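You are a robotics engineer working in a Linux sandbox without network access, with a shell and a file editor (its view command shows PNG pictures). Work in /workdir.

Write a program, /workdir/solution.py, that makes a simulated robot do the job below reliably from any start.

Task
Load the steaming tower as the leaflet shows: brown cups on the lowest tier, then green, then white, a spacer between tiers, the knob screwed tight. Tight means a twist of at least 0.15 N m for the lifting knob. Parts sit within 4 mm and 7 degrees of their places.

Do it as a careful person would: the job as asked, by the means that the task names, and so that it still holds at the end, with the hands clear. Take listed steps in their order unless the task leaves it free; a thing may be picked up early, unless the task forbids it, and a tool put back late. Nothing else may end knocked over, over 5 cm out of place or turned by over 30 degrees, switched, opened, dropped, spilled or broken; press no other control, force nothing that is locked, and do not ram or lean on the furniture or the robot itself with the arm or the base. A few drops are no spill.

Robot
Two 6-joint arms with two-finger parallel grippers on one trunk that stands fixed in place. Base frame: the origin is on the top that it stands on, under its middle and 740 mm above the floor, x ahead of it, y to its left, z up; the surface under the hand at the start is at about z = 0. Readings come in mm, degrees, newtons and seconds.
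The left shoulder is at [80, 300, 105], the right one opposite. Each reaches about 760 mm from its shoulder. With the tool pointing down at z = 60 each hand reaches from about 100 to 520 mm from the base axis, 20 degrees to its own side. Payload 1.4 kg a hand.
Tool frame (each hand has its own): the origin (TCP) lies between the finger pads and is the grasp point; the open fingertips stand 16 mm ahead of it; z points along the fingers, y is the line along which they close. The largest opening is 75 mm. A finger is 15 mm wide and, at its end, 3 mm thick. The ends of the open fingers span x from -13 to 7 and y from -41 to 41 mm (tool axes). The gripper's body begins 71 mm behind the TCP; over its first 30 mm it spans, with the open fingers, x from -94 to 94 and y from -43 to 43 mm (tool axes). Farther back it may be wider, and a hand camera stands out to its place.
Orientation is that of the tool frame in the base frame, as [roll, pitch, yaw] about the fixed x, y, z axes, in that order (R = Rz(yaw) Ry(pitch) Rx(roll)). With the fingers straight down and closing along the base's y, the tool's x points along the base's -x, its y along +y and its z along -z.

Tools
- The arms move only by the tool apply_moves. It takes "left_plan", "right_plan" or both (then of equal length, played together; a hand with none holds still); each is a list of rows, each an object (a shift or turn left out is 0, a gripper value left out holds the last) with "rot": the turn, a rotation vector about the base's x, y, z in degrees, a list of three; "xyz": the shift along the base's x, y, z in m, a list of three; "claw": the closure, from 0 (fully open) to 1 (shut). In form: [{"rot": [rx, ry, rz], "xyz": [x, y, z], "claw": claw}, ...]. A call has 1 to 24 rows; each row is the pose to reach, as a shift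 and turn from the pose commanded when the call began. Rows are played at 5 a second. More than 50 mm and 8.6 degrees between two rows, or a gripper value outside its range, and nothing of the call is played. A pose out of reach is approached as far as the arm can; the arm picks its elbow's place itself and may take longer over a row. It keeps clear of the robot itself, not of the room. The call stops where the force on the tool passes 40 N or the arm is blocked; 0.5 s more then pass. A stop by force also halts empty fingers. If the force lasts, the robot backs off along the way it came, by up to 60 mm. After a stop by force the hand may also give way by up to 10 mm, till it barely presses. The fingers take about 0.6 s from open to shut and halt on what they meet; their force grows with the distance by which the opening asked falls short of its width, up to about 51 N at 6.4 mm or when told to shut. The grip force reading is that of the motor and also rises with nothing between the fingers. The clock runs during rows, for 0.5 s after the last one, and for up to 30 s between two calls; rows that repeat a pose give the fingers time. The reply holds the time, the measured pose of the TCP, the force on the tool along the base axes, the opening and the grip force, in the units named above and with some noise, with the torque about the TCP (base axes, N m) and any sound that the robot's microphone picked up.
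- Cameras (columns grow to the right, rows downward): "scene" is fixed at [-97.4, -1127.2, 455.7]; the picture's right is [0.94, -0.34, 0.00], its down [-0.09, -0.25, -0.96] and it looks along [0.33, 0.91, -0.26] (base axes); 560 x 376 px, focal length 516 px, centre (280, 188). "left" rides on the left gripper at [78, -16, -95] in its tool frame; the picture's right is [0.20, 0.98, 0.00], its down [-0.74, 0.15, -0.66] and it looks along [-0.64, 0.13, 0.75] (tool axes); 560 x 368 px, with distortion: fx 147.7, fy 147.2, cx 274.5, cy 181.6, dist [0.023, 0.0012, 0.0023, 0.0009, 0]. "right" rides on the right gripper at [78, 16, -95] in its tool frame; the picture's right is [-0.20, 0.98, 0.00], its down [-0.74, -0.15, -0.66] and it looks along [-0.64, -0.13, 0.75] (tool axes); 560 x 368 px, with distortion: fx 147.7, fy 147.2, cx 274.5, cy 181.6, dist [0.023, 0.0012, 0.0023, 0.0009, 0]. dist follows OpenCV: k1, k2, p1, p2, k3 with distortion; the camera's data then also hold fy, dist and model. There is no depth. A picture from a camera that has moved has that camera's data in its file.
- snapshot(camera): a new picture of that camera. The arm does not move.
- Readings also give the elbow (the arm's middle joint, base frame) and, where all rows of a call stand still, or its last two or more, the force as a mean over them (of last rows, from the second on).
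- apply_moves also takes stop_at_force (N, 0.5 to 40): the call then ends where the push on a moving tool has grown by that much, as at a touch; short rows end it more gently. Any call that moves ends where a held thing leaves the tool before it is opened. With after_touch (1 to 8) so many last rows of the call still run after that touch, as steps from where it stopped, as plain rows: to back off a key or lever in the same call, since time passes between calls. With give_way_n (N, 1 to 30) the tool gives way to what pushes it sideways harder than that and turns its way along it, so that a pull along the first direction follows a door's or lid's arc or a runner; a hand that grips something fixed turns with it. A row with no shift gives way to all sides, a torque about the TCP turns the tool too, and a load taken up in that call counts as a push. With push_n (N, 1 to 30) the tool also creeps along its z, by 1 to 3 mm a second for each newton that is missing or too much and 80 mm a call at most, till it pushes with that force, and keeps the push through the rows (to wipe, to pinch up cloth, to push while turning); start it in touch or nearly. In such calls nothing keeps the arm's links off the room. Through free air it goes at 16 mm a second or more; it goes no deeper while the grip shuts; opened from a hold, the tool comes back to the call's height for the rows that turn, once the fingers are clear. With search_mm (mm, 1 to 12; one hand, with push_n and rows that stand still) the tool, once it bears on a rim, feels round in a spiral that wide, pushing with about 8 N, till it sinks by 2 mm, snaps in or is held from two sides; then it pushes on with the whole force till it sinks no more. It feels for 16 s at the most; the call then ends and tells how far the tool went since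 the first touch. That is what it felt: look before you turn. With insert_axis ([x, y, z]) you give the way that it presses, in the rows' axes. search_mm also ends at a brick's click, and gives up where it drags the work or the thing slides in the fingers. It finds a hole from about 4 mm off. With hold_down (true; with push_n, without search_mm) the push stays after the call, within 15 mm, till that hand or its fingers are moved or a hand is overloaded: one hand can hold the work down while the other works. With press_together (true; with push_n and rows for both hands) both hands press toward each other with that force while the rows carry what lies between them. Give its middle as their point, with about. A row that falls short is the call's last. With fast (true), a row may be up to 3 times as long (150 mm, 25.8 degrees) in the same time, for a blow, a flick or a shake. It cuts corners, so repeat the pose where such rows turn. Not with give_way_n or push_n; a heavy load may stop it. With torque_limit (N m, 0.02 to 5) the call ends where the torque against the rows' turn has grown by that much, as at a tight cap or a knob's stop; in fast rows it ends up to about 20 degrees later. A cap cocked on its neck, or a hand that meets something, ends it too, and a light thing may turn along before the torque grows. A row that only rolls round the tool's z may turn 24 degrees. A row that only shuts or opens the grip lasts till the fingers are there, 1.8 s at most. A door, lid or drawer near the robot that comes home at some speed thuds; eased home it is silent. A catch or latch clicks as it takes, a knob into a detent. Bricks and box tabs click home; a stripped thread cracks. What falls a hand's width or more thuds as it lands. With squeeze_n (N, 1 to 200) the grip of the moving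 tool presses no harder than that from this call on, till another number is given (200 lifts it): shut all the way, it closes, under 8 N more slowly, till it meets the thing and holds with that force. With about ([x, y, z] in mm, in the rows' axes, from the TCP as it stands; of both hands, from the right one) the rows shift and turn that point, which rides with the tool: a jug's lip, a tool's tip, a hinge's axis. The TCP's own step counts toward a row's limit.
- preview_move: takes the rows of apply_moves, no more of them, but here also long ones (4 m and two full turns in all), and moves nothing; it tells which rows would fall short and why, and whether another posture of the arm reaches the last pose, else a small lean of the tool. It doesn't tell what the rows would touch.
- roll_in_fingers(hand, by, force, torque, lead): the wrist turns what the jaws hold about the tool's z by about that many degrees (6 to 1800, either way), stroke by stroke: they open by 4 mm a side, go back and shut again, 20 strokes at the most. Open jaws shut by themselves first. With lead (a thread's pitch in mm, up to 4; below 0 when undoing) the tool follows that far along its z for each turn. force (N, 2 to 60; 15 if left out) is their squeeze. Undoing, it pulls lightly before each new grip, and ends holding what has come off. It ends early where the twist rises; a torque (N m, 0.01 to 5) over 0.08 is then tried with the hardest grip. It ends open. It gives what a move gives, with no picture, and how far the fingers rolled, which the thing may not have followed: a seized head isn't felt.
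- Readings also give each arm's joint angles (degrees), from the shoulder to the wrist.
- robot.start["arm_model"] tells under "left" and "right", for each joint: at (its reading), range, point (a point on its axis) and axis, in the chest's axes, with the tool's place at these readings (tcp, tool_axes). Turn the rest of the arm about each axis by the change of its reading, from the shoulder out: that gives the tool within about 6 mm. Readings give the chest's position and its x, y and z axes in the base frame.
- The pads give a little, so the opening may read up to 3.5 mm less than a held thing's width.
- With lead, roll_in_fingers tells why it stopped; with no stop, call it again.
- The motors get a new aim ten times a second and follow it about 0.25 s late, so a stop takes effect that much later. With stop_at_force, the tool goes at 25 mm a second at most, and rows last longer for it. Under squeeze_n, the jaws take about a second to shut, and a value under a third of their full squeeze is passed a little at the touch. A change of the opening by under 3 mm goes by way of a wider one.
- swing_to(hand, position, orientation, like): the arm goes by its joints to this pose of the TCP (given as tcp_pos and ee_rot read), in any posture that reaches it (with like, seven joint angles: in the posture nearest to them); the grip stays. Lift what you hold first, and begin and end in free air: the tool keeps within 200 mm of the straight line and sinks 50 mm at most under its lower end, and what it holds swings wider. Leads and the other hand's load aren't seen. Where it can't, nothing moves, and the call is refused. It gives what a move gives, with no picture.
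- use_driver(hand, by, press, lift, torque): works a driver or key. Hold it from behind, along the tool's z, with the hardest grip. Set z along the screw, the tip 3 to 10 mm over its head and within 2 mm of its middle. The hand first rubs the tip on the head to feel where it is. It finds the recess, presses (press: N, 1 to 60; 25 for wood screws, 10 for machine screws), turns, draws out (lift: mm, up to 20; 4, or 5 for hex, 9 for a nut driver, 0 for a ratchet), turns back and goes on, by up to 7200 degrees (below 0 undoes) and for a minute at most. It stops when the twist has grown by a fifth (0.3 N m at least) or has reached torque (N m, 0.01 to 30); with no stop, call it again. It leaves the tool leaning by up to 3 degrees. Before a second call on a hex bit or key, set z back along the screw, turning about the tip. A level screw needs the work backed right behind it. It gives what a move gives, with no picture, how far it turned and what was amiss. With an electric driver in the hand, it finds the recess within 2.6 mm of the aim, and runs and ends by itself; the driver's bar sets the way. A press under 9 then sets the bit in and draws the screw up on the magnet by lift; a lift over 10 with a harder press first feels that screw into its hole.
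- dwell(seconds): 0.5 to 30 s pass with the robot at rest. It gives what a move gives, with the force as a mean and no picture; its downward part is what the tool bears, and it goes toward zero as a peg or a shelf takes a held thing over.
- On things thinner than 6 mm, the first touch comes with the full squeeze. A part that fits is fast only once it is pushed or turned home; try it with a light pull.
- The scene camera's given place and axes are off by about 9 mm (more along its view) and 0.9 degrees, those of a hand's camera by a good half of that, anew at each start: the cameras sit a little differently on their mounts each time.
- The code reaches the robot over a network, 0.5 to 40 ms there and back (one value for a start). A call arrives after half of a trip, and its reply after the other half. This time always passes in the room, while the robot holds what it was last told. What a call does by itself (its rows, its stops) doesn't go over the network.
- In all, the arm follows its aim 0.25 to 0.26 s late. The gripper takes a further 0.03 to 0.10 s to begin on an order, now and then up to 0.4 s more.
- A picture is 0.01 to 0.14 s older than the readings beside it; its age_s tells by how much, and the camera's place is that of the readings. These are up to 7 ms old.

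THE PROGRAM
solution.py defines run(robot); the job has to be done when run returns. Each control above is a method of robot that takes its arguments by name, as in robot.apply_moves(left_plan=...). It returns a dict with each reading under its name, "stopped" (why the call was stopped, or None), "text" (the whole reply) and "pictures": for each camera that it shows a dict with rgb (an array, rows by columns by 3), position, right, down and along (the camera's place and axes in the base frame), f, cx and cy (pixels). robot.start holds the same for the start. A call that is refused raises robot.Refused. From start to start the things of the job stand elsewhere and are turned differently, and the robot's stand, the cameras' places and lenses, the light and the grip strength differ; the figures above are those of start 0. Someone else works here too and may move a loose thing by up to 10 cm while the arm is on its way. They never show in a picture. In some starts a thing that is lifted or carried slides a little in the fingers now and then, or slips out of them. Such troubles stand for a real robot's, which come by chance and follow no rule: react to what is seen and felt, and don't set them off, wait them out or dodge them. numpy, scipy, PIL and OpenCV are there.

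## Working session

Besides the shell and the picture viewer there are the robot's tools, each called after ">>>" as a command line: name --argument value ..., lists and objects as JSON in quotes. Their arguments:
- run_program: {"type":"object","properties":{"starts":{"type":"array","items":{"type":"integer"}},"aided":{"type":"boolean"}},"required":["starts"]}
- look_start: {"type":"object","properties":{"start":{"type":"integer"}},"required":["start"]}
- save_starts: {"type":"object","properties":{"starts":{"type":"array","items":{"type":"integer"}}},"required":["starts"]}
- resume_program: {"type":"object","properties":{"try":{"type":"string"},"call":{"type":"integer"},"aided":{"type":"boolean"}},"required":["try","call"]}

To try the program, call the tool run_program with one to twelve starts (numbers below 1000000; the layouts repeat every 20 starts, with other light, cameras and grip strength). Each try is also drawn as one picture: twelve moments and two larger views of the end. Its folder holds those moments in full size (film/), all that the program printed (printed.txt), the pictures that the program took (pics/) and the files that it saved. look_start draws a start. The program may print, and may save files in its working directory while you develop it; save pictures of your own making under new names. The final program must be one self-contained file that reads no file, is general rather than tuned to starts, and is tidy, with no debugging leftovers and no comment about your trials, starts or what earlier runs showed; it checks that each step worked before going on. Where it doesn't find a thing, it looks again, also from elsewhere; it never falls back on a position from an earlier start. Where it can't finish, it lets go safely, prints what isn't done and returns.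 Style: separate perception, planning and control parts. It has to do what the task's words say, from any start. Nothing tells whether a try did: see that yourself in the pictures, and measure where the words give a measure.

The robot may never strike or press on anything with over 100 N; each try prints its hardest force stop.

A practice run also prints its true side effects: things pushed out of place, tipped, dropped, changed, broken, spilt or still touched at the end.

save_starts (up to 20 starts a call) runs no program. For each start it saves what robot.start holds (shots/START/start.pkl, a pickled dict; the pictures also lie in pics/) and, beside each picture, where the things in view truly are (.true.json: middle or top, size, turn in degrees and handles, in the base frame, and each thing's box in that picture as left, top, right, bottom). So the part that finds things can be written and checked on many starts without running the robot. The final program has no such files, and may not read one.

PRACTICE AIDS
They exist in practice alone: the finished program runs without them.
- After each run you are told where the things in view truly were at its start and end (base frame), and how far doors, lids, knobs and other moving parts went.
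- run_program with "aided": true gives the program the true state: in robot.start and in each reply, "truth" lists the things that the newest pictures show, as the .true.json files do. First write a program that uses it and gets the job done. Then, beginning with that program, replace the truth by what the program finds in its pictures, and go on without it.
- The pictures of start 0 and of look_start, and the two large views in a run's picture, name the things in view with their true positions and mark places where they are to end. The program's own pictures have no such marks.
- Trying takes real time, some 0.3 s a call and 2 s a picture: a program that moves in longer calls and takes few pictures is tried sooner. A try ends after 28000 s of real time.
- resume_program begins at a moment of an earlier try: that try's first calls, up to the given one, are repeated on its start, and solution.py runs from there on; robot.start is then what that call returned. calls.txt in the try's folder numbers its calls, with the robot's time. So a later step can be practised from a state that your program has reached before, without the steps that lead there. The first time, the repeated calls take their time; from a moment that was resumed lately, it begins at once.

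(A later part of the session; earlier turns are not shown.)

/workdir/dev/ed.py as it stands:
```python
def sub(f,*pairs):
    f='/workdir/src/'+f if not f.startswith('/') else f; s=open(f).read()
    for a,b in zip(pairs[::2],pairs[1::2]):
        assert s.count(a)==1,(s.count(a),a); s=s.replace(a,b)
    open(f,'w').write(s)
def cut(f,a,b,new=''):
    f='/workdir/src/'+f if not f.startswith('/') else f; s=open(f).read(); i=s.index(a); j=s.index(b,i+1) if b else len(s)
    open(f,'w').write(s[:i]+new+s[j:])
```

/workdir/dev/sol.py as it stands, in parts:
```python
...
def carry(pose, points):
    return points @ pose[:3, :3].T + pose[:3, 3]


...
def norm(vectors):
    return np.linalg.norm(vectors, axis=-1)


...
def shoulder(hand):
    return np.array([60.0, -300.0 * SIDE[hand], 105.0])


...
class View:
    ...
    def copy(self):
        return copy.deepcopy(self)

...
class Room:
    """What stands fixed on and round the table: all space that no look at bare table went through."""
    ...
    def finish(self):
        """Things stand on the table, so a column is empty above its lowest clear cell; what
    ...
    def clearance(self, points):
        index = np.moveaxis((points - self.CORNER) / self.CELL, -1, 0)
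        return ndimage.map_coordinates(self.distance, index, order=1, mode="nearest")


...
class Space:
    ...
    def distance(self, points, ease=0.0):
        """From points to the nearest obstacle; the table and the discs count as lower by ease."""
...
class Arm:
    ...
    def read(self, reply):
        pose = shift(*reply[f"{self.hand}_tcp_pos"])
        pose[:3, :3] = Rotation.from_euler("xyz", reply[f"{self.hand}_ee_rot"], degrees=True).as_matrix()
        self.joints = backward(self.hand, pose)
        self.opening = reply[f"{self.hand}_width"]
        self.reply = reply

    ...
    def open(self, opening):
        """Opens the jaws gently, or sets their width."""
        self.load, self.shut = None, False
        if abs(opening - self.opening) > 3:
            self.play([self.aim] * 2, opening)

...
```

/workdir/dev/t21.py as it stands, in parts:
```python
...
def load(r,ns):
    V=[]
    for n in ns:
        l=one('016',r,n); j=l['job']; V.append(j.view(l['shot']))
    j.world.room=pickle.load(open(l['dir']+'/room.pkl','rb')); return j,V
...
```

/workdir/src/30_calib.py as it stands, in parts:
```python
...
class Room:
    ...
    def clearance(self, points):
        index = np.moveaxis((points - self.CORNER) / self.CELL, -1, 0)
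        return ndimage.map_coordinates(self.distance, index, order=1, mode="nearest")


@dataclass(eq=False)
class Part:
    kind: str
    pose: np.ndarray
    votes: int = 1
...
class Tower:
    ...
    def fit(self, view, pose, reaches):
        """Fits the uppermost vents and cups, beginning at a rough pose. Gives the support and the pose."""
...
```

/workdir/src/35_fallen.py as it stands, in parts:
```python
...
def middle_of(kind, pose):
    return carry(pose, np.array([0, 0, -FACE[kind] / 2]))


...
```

```bash
cd /workdir; cat src/20_view.py src/35_fallen.py
```

```text
# ======================================================================================
# Perception: pictures
# ======================================================================================

# Colours as (log red/green, log blue/green), in a picture balanced on the table top.
TABLE = (-0.2, -0.07)
# The colour, and its spread, of a part's wall and of a cup's filling and topping.
GREY = ((0, 0), 0.09)
COLOURS = {"brown cup": (((0.44, -0.42), 0.2), GREY, ((0.12, -0.76), (0.14, 0.25))),
           "green cup": (((-0.47, -0.24), 0.11), ((-0.18, -0.32), (0.08, 0.13)), GREY),
           "white cup": (GREY, GREY, ((0.56, -0.57), 0.18)),
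           "spacer": (GREY,), "knob": (GREY,)}


def tint(rgb):
    logs = np.log(np.maximum(rgb[..., :3], 0) + 0.03)
    return logs[..., ::2] - logs[..., 1:2]


def likeness(tints, colour, spread):
    away = (tints - np.float32(colour)) / np.float32(spread)
    return np.exp(-0.5 * (away[..., 0] ** 2 + away[..., 1] ** 2))


def greyness(tints):
    """0 on the table, 1 on anything grey or warmer."""
    return np.clip(1 + (0.65 * tints[..., 0] + 0.35 * tints[..., 1]) / 0.155, 0, 1)


def bare(rgb):
    """Where the colours are those of the bare table."""
    return (likeness(tint(rgb), TABLE, (0.07, 0.05)) > 0.4) & (rgb[..., 1] > 0.5)


def brightness(rgb):
    return rgb[..., :3] @ np.float32([0.45, 0.35, 0.2])


def table_colour(rgb):
    """The mean colour of the table top: the commonest greenish one in the picture."""
    small = cv2.resize(rgb, None, fx=0.25, fy=0.25, interpolation=cv2.INTER_AREA)
    small = small.reshape(-1, 3).astype(np.float32)
    tints = tint(small / 140)
    weight = likeness(tints, TABLE, 0.06) * (small[:, 1] > 60)
    for spread in (0.04, 0.02, 0.02, 0.02):
        weight = likeness(tints, np.average(tints, 0, weight + 1e-9), spread) * (small[:, 1] > 60)
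    return np.average(small, 0, weight + 1e-9)


def grid(half, step):
    """Points of a level square; columns run along x, rows along y."""
    line = np.arange(-round(half / step), round(half / step) + 1, dtype=np.float32) * step
    x, y = np.meshgrid(line, line)
    return np.dstack([x, y, np.zeros_like(x)])


def ring_mean(image, step, inner, outer):
    radius = norm(grid(outer, step))
    kernel = ((radius >= inner) & (radius <= outer)).astype(np.float32)
    return cv2.filter2D(image.astype(np.float32), -1, kernel / kernel.sum(),
                        borderType=cv2.BORDER_CONSTANT)


def peaks(score, least, apart):
    """Row and column of the local maxima, best first."""
    tops = np.argwhere((score > least) & (score >= cv2.dilate(score, np.ones((apart, apart)))))
    return sorted(map(tuple, tops), key=lambda at: -score[at])


class Lens:
    def __init__(self, picture):
        self.focal = np.array([picture["f"], picture.get("fy", picture["f"])])
        self.centre = np.array([picture["cx"], picture["cy"]]) - 0.5
        self.distortion = picture.get("dist", np.zeros(5))

    def pixels(self, points):
        """Column and row of points in the camera's frame; those behind it land far outside."""
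        depth = np.maximum(points[..., 2], 1e-3)
        x, y = np.clip(points[..., 0] / depth, -9, 9), np.clip(points[..., 1] / depth, -9, 9)
        k1, k2, p1, p2, k3 = self.distortion
        r = x * x + y * y
        gain = 1 + r * (k1 + r * (k2 + r * k3))
        bent = np.stack([x * gain + 2 * p1 * x * y + p2 * (r + 2 * x * x),
                         y * gain + p1 * (r + 2 * y * y) + 2 * p2 * x * y], axis=-1)
        return bent * self.focal + self.centre


class View:
    """A hand camera's picture, balanced on the table, with the pose that it was taken from."""

    def __init__(self, rgb, lens, table, camera):
        balance = np.exp([TABLE[0], 0, TABLE[1]]) / table
        self.image = np.dstack([rgb * balance.astype(np.float32), np.ones(rgb.shape[:2])]).astype(np.float32)
        self.lens, self.camera = lens, camera

    def copy(self):
        return copy.deepcopy(self)

    def pixels(self, frame, points):
        return self.lens.pixels(carry(inverse(self.camera) @ frame, points))

    def eye(self, frame):
        return (inverse(frame) @ self.camera)[:3, 3]

    def sample(self, frame, points, method=cv2.INTER_LINEAR):
        """Colours at a 2-D array of points of a frame, and which of them can be seen."""
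        values = cv2.remap(self.image, self.pixels(frame, points).astype(np.float32), None, method)
        return values[..., :3], values[..., 3] > 0.99

    def paint(self, mask, frame, pieces, value=1):
        """Marks in a mask where convex pieces, given by their corners, appear."""
        for corners in pieces:
            local = carry(inverse(self.camera) @ frame, corners)
            local = local[local[:, 2] > 0.2 * norm(local)]
            if len(local) > 2:
                cv2.fillConvexPoly(mask, cv2.convexHull(self.lens.pixels(local).round().astype(np.int32)), value)

    def cover(self, frame, pieces, windows=()):
        mask = np.zeros(self.image.shape[:2], np.uint8)
        self.paint(mask, frame, pieces)
        self.paint(mask, frame, windows, 0)
        return mask

    def hide(self, frame, pieces, margin=1, windows=()):
        self.image[cv2.dilate(self.cover(frame, pieces, windows), np.ones((2 * margin + 1,) * 2)) > 0, 3] = 0

    def pixel_size(self, frame, points, ways):
        """How far an edge across each way must move to move by one pixel."""
        here = self.pixels(frame, points)
        out = self.pixels(frame, points + ways) - here
        along = self.pixels(frame, points + np.cross([0, 0, 1], ways)) - here
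        return norm(along) / (abs(out[:, 0] * along[:, 1] - out[:, 1] * along[:, 0]) + 1e-9) + 1e-3


@dataclass
class Sighting:
    kind: str
    pose: np.ndarray
    information: np.ndarray     # inverse covariance of a twist of that pose
    share: float                # how much of the part's outline or pattern was found


def adjust(view, frame, points, ways, offsets, slack, blur=0.0, roughness=0.05):
    """Moves a frame so that points of its plane appear shifted by offsets along their ways.

    slack bounds the six parts of the twist, blur a common bias of the offsets in pixels.
    Gives the new frame, its information matrix and which points agree with it."""
    ray = points - view.eye(frame)
    pull = ways - np.outer((ray * ways).sum(1) / ray[:, 2], [0, 0, 1])
    size = view.pixel_size(frame, points, ways)
    noise = 0.25 * size + roughness
    system = np.c_[pull, np.cross(points, pull), size] / noise[:, None]
    wanted = offsets / noise
    prior = np.diag(1 / (np.r_[slack, blur] + 1e-6) ** 2)
    weight = np.ones(len(points))
    for scale in (12, 8, 5, 3, 2, 2, 2):
        normal = system.T @ (system * weight[:, None])
        step = np.linalg.solve(normal + prior, system.T @ (weight * wanted))
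        miss = system @ step - wanted
        weight = 1 / (1 + (miss / scale) ** 2) ** 2
    information = normal[:6, :6] - np.outer(normal[:6, 6], normal[6, :6]) / (normal + prior)[6, 6]
    return frame @ twist(step[:6]), information, abs(miss) < 2.5


def radial_edges(view, frame, points, ways, reach, mix, order=1):
    """Offsets along ways to a colour mix's steepest fall (order 1) or sharpest ridge (order 2),
    where there is one, and where one could be seen."""
    steps = np.linspace(-reach - 1.5, reach + 1.5, 41)
    rgb, seen = view.sample(frame, points[:, None] + steps[:, None] * ways[:, None], cv2.INTER_CUBIC)
    pitch, levels = steps[1] - steps[0], rgb @ np.float32(mix)
    levels -= levels.mean(1, keepdims=True)
    mark = -ndimage.gaussian_filter1d(levels, 0.4 * order / pitch, order=order, mode="nearest")
    rows, best = np.arange(len(points)), mark[:, 1:-1].argmax(1) + 1
    before, top, after = (mark[rows, best + k] for k in (-1, 0, 1))
    offsets = steps[best] + pitch * np.clip(0.5 * (before - after) / (before - 2 * top + after - 1e-9), -1, 1)
    clear = ndimage.minimum_filter1d(seen, int(2 / pitch) | 1)[rows, best]
    strong = top * (view.pixel_size(frame, points, ways) / pitch) ** order > 0.03 / order ** 2
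    return offsets, clear & strong & (abs(offsets) < reach), clear & seen[:, len(steps) // 2]


def outline(eye, circles, ways, choose):
    """Outline of coaxial circles (radius, height) as seen on the plane through the origin."""
    radius, height = np.array(circles, float).T
    scale = eye[2] / (eye[2] - height)
    rims = (np.outer(1 - scale, eye * [1, 1, 0])[:, None] + (scale * radius)[:, None, None] * ways)
    return rims[choose((rims * ways).sum(2), axis=0), np.arange(len(ways))]


@dataclass(frozen=True)
class Outline:
    """The clearest outline of a round part."""
    circles: tuple
    choose: callable        # argmin for the circles' overlap, argmax for their hull
    mix: tuple              # of the colours that marks it
    order: int = 1          # 1 for an edge, 2 for a ridge
    roughness: float = 0.05


OUTLINES = {
    "brown cup": Outline(((24.1, -0.3), (23.0, -2.1)), np.argmin, (0, 0.5, 0.5)),
    "green cup": Outline(((24.0, -0.4), (22.85, -2.3)), np.argmin, (1, 0.5, -0.8)),
    "white cup": Outline(((12.55, -1.7),), np.argmax, (1, 0, -1), roughness=0.9),
    "spacer": Outline(((9.2, -0.5),), np.argmax, (1, 0, 0), order=2),
    "knob": Outline(PROFILE["knob"], np.argmax, (0, -1, 0), roughness=0.3),
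}
RIM_WAYS = compass(48)
LOOSE, LEVEL, SLIDING = (40, 40, 40, 0.1, 0.1, 0.2), (40, 40, 0, 0, 0, 0.2), (0.2, 0.2, 5, 0, 0, 0)


def rim_offsets(view, kind, frame, reach):
    """Points of a round part's outline, their outward ways and how far out they are seen;
    then how many points could have been seen."""
    mark = OUTLINES[kind]
    points = outline(view.eye(frame), mark.circles, RIM_WAYS, mark.choose)
    offsets, found, clear = radial_edges(view, frame, points, RIM_WAYS, reach + 2 * mark.roughness, mark.mix, mark.order)
    return points[found], RIM_WAYS[found], offsets[found], clear.sum()


def fit_round(view, kind, frame, slack=LOOSE, reaches=(5, 3, 2)):
    """Fits a round part's outline, beginning at a rough pose."""
    if view.eye(frame)[2] < 0.25 * norm(view.eye(frame)):
        return None
    for reach in reaches:
        points, ways, offsets, _ = rim_offsets(view, kind, frame, reach)
        if len(points) < 16:
            return None
        frame, information, agree = adjust(view, frame, points, ways, offsets, (*slack[:5], 0), blur=0.4,
                                           roughness=OUTLINES[kind].roughness)
    information[5] = information[:, 5] = 0
    return Sighting(kind, frame, information / 3, agree.sum() / len(RIM_WAYS))


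def find_cups(view, frame, half):
    """Cups whose rims lie near the plane of a frame, within a square around its origin."""
    step, points = 3.0, grid(half, 3.0)
    rgb, seen = view.sample(frame, points)
    tints, lit = tint(rgb), seen & (rgb.max(2) > 0.5)
    cups = []
    for kind in CUPS:
        filling, topping = (likeness(tints, *colour) * lit for colour in COLOURS[kind][1:])
        score = ring_mean(topping, step, 0, 11) * ring_mean(filling, step, 16, 22)
        for at in peaks(score, 0.22, 13)[:8]:
            cup = fit_round(view, kind, frame @ shift(*points[at]))
            if cup and cup.share > 0.65:
                cups.append(cup)
    return cups


def find_spacers(view, frame, half):
    """Spacers: a grey ring round a dark bore, with the table or its mirror image all round."""
    step, points = 1.5, grid(half, 1.5)
    rgb, seen = view.sample(frame, points)
    tints, light = tint(rgb), np.log(rgb[..., 0] + 0.1)
    grey, warm = greyness(tints), tints[..., 0] > 0.07
    ring = ring_mean(light, step, 7.5, 10.5)
    score = (np.clip(ring - ring_mean(light, step, 0, 6), 0, 0.6)
             * np.clip(ring_mean(grey - 2 * warm, step, 7, 10.5) - 1.5 * ring_mean(grey * seen, step, 14, 20), 0, 1)
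             * (ring > ring_mean(light, step, 14, 20) - 0.25) * (ring_mean(seen, step, 0, 12) > 0.99))
    spacers = [fit_round(view, "spacer", frame @ shift(*points[at]), LEVEL, (3, 2))
               for at in peaks(score, 0.08, 15)[:6]]
    return [spacer for spacer in spacers if spacer and spacer.share > 0.6]


def shows_bore(view, frame):
    light = brightness(view.sample(frame, np.array([1.0 * RIM_WAYS, 6.5 * RIM_WAYS]))[0])
    return light[0].mean() < 0.8 * np.percentile(light[1], 25)


def find_knobs(view, frame, half):
    """Upright knobs: a round black head with little else that is black near it."""
    step, points = 2.0, grid(half, 2.0)
    rgb, seen = view.sample(frame @ shift(z=-8), points)
    light = brightness(rgb)
    around = ring_mean(light * seen, step, 26, 40) / (ring_mean(seen, step, 26, 40) + 1e-3)
    black = (light < 0.72 * around) & (norm(tint(rgb)) < 0.25)
    score = ring_mean(black & seen, step, 0, 15) - 2 * ring_mean((light < 0.4) & seen, step, 28, 36)
    knobs = [fit_round(view, "knob", frame @ shift(*points[at]), LEVEL, (6, 4, 3))
             for at in peaks(score, 0.45, 15)[:6]]
    return [knob for knob in knobs if knob and knob.share > 0.7 and not shows_bore(view, knob.pose)]


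def hollowness(light, size):
    """The least and the mean curvature of brightness: both are high on a dark spot of that size."""
    light = light - light.mean(axis=(-2, -1), keepdims=True)
    xx, yy, xy = (size ** 2 * ndimage.gaussian_filter(light, size, order, mode="nearest", axes=(-2, -1))
                  for order in ((0, 2), (2, 0), (1, 1)))
    return (xx + yy) / 2 - np.hypot((xx - yy) / 2, xy), (xx + yy) / 2


def vent_offsets(view, frame, reach):
    """As rim_offsets, for a disc's steam vents; each counts twice, along x and along y."""
    step = 0.5
    window = grid(reach + 5, step)
    side, rim = len(window), 10
    rgb, seen = view.sample(frame, (VENTS[:, None, None] + window).reshape(-1, side, 3))
    light = np.log(brightness(rgb) + 0.06).reshape(-1, side, side)
    hollow, depth = hollowness(light, 1.6 / step)
    clear = ndimage.minimum_filter(seen.reshape(light.shape), (1, 13, 13))
    points, offsets = [], []
    for k, vent in enumerate(VENTS):
        inner = hollow[k, rim:-rim, rim:-rim]
        row, column = np.add(np.unravel_index(inner.argmax(), inner.shape), rim)
        inside = rim < min(row, column) and max(row, column) < side - rim - 1
        if inside and inner.max() > 0.02 and clear[k, row, column]:
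            near = np.s_[row - 3:row + 4, column - 3:column + 4]
            weight = np.maximum(depth[k][near] - 0.6 * depth[k][near].max(), 0)
            points += [vent, vent]
            offsets += list(np.tensordot(weight, window[near][..., :2]) / weight.sum())
    ways = np.tile(np.eye(3)[:2], (len(points) // 2, 1))
    return np.reshape(points, (-1, 3)), ways, np.array(offsets), 2 * clear[:, side // 2, side // 2].sum()


def fit_disc(view, kind, frame, reaches=(6, 4, 2, 1.5), slack=LOOSE):
    """Fits the pattern of steam vents, beginning at a rough pose."""
    for reach in reaches:
        points, ways, offsets, _ = vent_offsets(view, frame, reach)
        if len(points) < 12:
            return None
        frame, information, agree = adjust(view, frame, points, ways, offsets, slack)
    return Sighting(kind, frame, information, agree.reshape(-1, 2).all(1).sum() / len(VENTS))


def disc_template(step, yaw, scale):
    points = grid(100, step) / scale
    template = np.select([norm(points) < RADIUS["tier"], norm(points) < RADIUS["tier"] + 10], [1, -1])
    for hole in carry(turn(Z, yaw), HOLES):
        template[norm(points - hole) < HOLE_RADIUS] = -1
    return (template / abs(template).sum()).astype(np.float32)


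def find_discs(view, frame, half, scales=(0.92, 1.0, 1.08)):
    """Empty discs near the plane of a frame, within a square around its origin."""
    step, points = 4.0, grid(half, 4.0)
    rgb, seen = view.sample(frame, points)
    metal = (np.clip(4 * greyness(tint(rgb)) - 2, -1, 1) * seen).astype(np.float32)
    shapes = list(itertools.product(np.arange(9) * QUARTER / 9, scales))
    scores = np.array([cv2.filter2D(metal, -1, disc_template(step, *shape), borderType=cv2.BORDER_CONSTANT)
                       for shape in shapes])
    discs, eye = [], view.eye(frame)
    for at in peaks(scores.max(0), 0.42, 31)[:4]:
        yaw, scale = shapes[scores[:, at[0], at[1]].argmax()]
        disc = fit_disc(view, "tier", frame @ shift(*(eye + (points[at] - eye) / scale)) @ turn(Z, yaw))
        if disc and disc.share >= 0.45:
            discs.append(disc)
    return discs


# ======================================================================================
# Perception: parts that have fallen over
# ======================================================================================

PORTRAIT_STEP, PORTRAIT_ANGLE, PORTRAIT_DISTANCE = 0.1, 5 * DEG, 150.0     # the step is in radii of the part
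RESTS = {**dict.fromkeys(CUPS, (0, 50, 90, 180)), "spacer": (0, 90), "knob": (90, 180)}    # leans in degrees


def middle_of(kind, pose):
    return carry(pose, np.array([0, 0, -FACE[kind] / 2]))


def facing(point, way):
    """A frame at a point whose z axis runs along a way."""
    return shift(*point) @ turn(Z, np.arctan2(way[1], way[0])) @ turn(Y, np.arctan2(norm(way[:2]), way[2]))


@functools.cache
def portraits(kind):
    """How a part looks as its axis is turned ever farther from the eye, toward x.

    Gives points as complex numbers, and for each angle their labels (as in COLOURS) and
    their weights, which are negative round the part."""
    points = grid(1.4, PORTRAIT_STEP) * RADIUS[kind]
    regions = [shell(kind), 23.5 * compass(24) - [0, 0, 1], 12.5 * compass(24) - [0, 0, 1.5]][:len(COLOURS[kind])]
    labels, weights = [], []
    for angle in np.arange(0, np.pi + 1e-6, PORTRAIT_ANGLE):
        outside = []
        for region in regions if angle < 82 * DEG else regions[:1]:
            corners = carry(turn(Y, angle) @ shift(z=FACE[kind] / 2), region)
            sides = ConvexHull(corners[:, :2] / (1 - corners[:, 2:] / PORTRAIT_DISTANCE)).equations
            outside.append((points[..., :2] @ sides[:, :2].T + sides[:, 2]).max(-1).ravel())
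        body, halo = np.clip(0.5 - outside[0] / 2, 0, 1), np.clip(2 - abs(outside[0] - 3) / 2, 0, 1)
        labels.append((np.array(outside)[1:] < 0).sum(0))
        body *= 1 + 2 * (labels[-1] == 2)
        weights.append(body / body.sum() - halo / halo.sum())
    return (points @ [1, 1j, 0]).ravel(), np.array(labels), np.array(weights)


def colour_evidence(view, kind, frame, points):
    """How well points have each of a part's colours, and which of them can be seen."""
    rgb, seen = view.sample(frame, points)
    layers = np.array([np.clip(1.8 * likeness(tint(rgb), *colour) - 0.3, 0, 1) for colour in COLOURS[kind]])
    return layers * (kind != "knob" or brightness(rgb) < 0.7), seen


class Glimpse:
    """The piece of a view round a point, against which poses of a part are tried."""

    HALF = 70

    def __init__(self, view, kind, point):
        way = view.camera[:3, 3] - point
        self.kind, self.frame, self.distance = kind, facing(point, way), norm(way)
        layers, seen = colour_evidence(view, kind, self.frame, grid(self.HALF, 1))
        self.evidence = np.where(seen, layers, 0.4)

    def scores(self, middles, axes):
        """1 for a perfect likeness, about 0 for none."""
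        points, labels, weights = portraits(self.kind)
        middles, axes = carry(inverse(self.frame), middles), axes @ self.frame[:3, :3]
        angle = (np.arccos(np.clip(axes[:, 2], -1, 1)) / PORTRAIT_ANGLE).round().astype(int)
        places = (middles @ [1, 1j, 0])[:, None] + np.outer(np.exp(1j * np.angle(axes @ [1, 1j, 0])), points)
        places /= 1 - middles[:, 2:] / self.distance
        rows, columns = (np.clip(c + self.HALF + 0.5, 0, 2 * self.HALF).astype(int) for c in (places.imag, places.real))
        return (weights[angle] * self.evidence[labels[angle], rows, columns]).sum(1)


def rest_height(kind, axes):
    """How high a part's middle is over its lowest point."""
    radii, heights = np.array(PROFILE[kind]).T
    return (np.outer(norm(axes[:, :2]), radii) - np.outer(axes[:, 2], heights + FACE[kind] / 2)).max(1)


def laid_down(kind, middles, axes, floor):
    """The nearest middles and axes with which a part rests on a level floor."""
    leans = np.array(RESTS[kind]) * DEG
    leans = leans[abs(np.arccos(axes[:, 2:]) - leans).argmin(1)] + 1e-6
    axes = np.c_[axes[:, :2] * (np.sin(leans) / norm(axes[:, :2]))[:, None], np.cos(leans)]
    return np.c_[middles[:, :2], floor + rest_height(kind, axes)], axes


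def fit_fallen(views, kind, point, tower):
    """The pose near a point that best explains some views, and its score."""
    random, fits, count = np.random.default_rng(0), [], 170 * len(views)
    for resting in (True, False):
        middles, axes = np.array([point]), np.full((1, 3), 1e-6)
        for spreads in ((9, 6, 4, 3), (3, 2, 1.5, 1, 0.7, 0.5)):
            glimpses = [Glimpse(view, kind, middles[0]) for view in views]
            for spread in spreads:
                parents, steps = np.arange(count) % len(axes), random.normal(0, spread, (2, count, 3))
                middles = np.vstack([middles, middles[parents] + steps[0]])
                axes = np.vstack([axes, axes[parents] + steps[1] / 10])
                axes /= norm(axes)[:, None]
                if resting:
                    middles, axes = laid_down(kind, middles, axes, tower.floor(point))
                middles[:, 2] = np.maximum(middles[:, 2], rest_height(kind, axes))
                scores = np.mean([glimpse.scores(middles, axes) for glimpse in glimpses], axis=0)
                best = np.argsort(-scores)[:count // 10]
                middles, axes = middles[best], axes[best]
        fits.append((facing(middles[0], axes[0]) @ shift(z=FACE[kind] / 2), scores.max() * (1 if resting else 0.85)))
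    return max(fits, key=lambda fit: fit[1])


def find_stains(view, kind, world):
    """Places on the table or the tower that have a part's colours and size, with their scores."""
    under = carry(view.camera, np.array([0, 0, 120.0]))
    step, radius, stains = 3.0, RADIUS[kind], []
    for frame, half in ((upright(under), 330), (world.tower.pose @ world.tower.deck(), 110)):
        frame, points = frame @ shift(z=0.8 * radius), grid(half, step)
        layers, seen = colour_evidence(view, kind, frame, points)
        stain = layers[[colour != GREY or kind not in CUPS[:2] for colour in COLOURS[kind]]].max(0) * seen
        score = ring_mean(stain, step, 0, 0.8 * radius) - ring_mean(stain, step, 1.8 * radius, 2.2 * radius)
        score *= world.room.clearance(carry(frame, points) * [1, 1, 0]) > 4
        stains += [(carry(frame, points[at]), score[at]) for at in peaks(score, 0.25, 15)[:3]]
    return stains


def find_crooked(views, kind, tower):
    """Poses of unknown cups on the uppermost disc on which two views agree."""
    frame = tower.pose @ tower.deck() @ shift(z=SEATED_RIM + 5)
    cups = [[cup.pose for cup in find_cups(view, frame, 100) if cup.kind == kind] for view in views]
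    return [one for these, those in itertools.combinations(cups, 2) for one, other in itertools.product(these, those)
            if norm((one - other)[:3, 3]) < 6 and lean_of(inverse(one) @ other) < 14 * DEG
            and one[2, 3] > tower.floor(one[:3, 3]) > 0
            and all(norm((one - part.pose)[:3, 3]) > 15 for part in tower.parts())]


def find_fallen(views, kind, world):
    """Poses of unknown parts that lie anyhow on the table or the tower, the likeliest first."""
    fits = [(pose, 1) for pose in find_crooked(views, kind, world.tower)]
    views = [world.masked(view, kind) for view in views]
    if kind == "tier":
        fits += [(disc.pose, disc.share) for view in views for height in (15, 40)
                 for disc in find_discs(view, upright(view.camera[:2, 3], height), 400)]
    else:
        stains = [stain for view in views for stain in find_stains(view, kind, world)]
        leaders = group([kind] * len(stains), [place for place, _ in stains], [score for _, score in stains], 18)
        fits += [fit_fallen(views, kind, stains[k][0], world.tower) for k in set(leaders)]
    return [pose for pose, score in sorted(fits, key=lambda fit: -fit[1])
            if score > 0.43 and world.room.clearance(middle_of(kind, pose) * [[1, 1, 0]])[0] > 4]
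```

```bash
cd /workdir/dev; python - <<'EOF'
import pickle
from sol import *
W=pickle.load(open('w20.pkl','rb'))
for k,(w,M) in W.items():
    d=w.room.distance.copy()
    if w.room.cells is None: w.room.cells=Room().cells
    if w.room.unknown is None: print(k,'no unknown'); continue
    w.room.finish(); print(k,abs(d-w.room.distance).max())
EOF
```

```text
100 no unknown
101 no unknown
102 no unknown
103 no unknown
104 no unknown
105 no unknown
106 no unknown
107 no unknown
108 no unknown
109 no unknown
110 no unknown
111 no unknown
112 no unknown
113 no unknown
114 no unknown
115 no unknown
116 no unknown
117 no unknown
118 no unknown
119 no unknown
```

```bash
cd /workdir/dev; ls -la w20.pkl ../src_c5/30_calib.py; grep -n "swept" ../src_c5/30_calib.py; ls -d ../runs/*start{15,35,55,75,95,115,135,155}; python - <<'EOF'
import pickle,glob
from sol import *
for f in sorted(glob.glob('../runs/*/room.pkl')):
    s=int(f.split('start')[1].split('/')[0])
    if s%20==15:
        r=pickle.load(open(f,'rb')); print(f, r.clearance(np.array([[245.8,531.4,357.8],[288,501,275],[288,501,100],[288,501,20],[198,464,100]])))
EOF
```

```text
-rw-r--r-- 1 agent agent    19563 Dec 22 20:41 ../src_c5/30_calib.py
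-rw-r--r-- 1 agent agent 87526893 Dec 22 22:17 w20.pkl
163:            swept = norm(self.cells[..., 0, :2] - shoulder(hand)[:2]) < 340
164:            ceiling[swept] = np.minimum(ceiling[swept], 120)
../runs/014_start115
../runs/015_start135
../runs/016_start155
../runs/014_start115/room.pkl [-4. -4. -4. -4. -4.]
../runs/015_start135/room.pkl [40.57972 33.36068 -4.      -4.      -4.     ]
../runs/016_start155/room.pkl [40.57972 33.36068 -4.      -4.      -4.     ]ls: cannot access '../runs/*start15': No such file or directory
ls: cannot access '../runs/*start35': No such file or directory
ls: cannot access '../runs/*start55': No such file or directory
ls: cannot access '../runs/*start75': No such file or directory
ls: cannot access '../runs/*start95': No such file or directory
```

```bash
cd /workdir/dev; ls ../runs/016_start155 ../runs/016_start155/film | head -40; python - <<'EOF'
import pickle,glob,cv2
from sol import *
r=pickle.load(open('../runs/016_start155/room.pkl','rb'))
h=(r.distance<0).sum(2)*8
im=cv2.applyColorMap(np.clip(h*0.7,0,255).astype(np.uint8),cv2.COLORMAP_JET)[::-1,::-1]
im=cv2.resize(im,None,fx=4,fy=4,interpolation=cv2.INTER_NEAREST)
f=sorted(glob.glob('../runs/016_start155/film/*'))[0]
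a=cv2.imread(f); a=cv2.resize(a,(im.shape[1],int(a.shape[0]*im.shape[1]/a.shape[1])))
cv2.imwrite('../v/room15.png',np.vstack([im,a]))
EOF
```

```text
../runs/016_start155:
calls.pkl
calls.txt
film
film.png
idx.pkl
log.txt
looks.pkl
pics
printed.txt
room.pkl
solution.py

../runs/016_start155/film:
00_0s.png
01_84s.png
02_210s.png
03_334s.png
04_664s.png
05_1029s.png
06_1421s.png
07_1951s.png
08_2663s.png
09_3113s.png
10_3634s.png
11_4074s.png
```

View /workdir/v/room15.png

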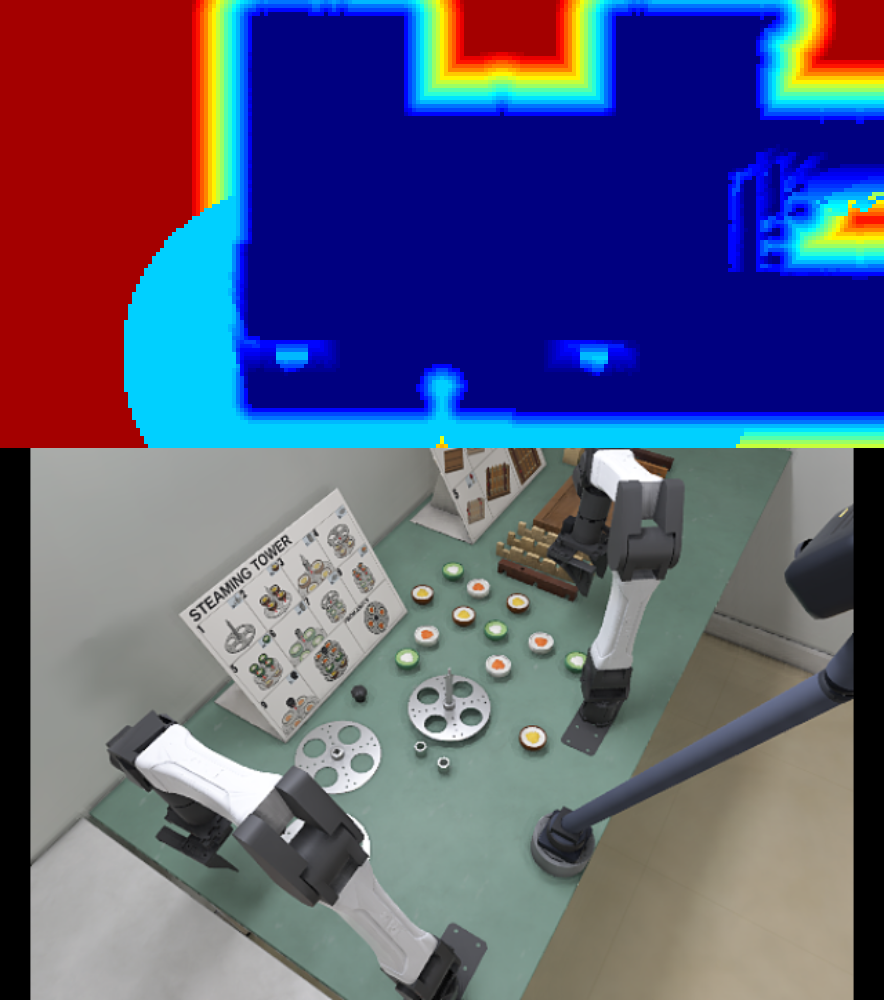

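```bash
cd /workdir/dev; python - <<'EOF'
from ed import *
sub('30_calib.py',"shoulder(hand)[:2]) < 340","shoulder(hand)[:2]) < 360")
sub('35_fallen.py',"""        score *= world.room.clearance(carry(frame, points) * [1, 1, 0]) > 4
""","""        score *= world.room.is_open(carry(frame, points))
""","""    return [pose for pose, score in sorted(fits, key=lambda fit: -fit[1])
            if score > 0.43 and world.room.clearance(middle_of(kind, pose) * [[1, 1, 0]])[0] > 4]""",
"""    return [pose for pose, score in sorted(fits, key=lambda fit: -fit[1])
            if score > 0.43 and world.room.is_open(middle_of(kind, pose)[None])[0]]""")
sub('30_calib.py','''        return ndimage.map_coordinates(self.distance, index, order=1, mode="nearest")
''','''        return ndimage.map_coordinates(self.distance, index, order=1, mode="nearest")

    def is_open(self, points):
        """Whether points are over open table, clear of fixed things and of the robot's feet."""
        feet = [norm(points[..., :2] - (40, 300 * side)) < 105 for side in (-1, 1)] + [norm(points[..., :2]) < 70]
        return (self.clearance(points * [1, 1, 0]) > 4) & (points[..., 0] > 35) & ~np.any(feet, axis=0)
''')
EOF
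python build.py x; python -c "import ast;ast.parse(open('/workdir/solution.py').read())"; wc /workdir/solution.py; python dry.py 3 4 w20.pkl
```

```text
  2327  13808 113704 /workdir/solution.py
The tower is loaded and its knob is tight.
103 17 sim 796 knob 393 calls 442 cpu 42
```

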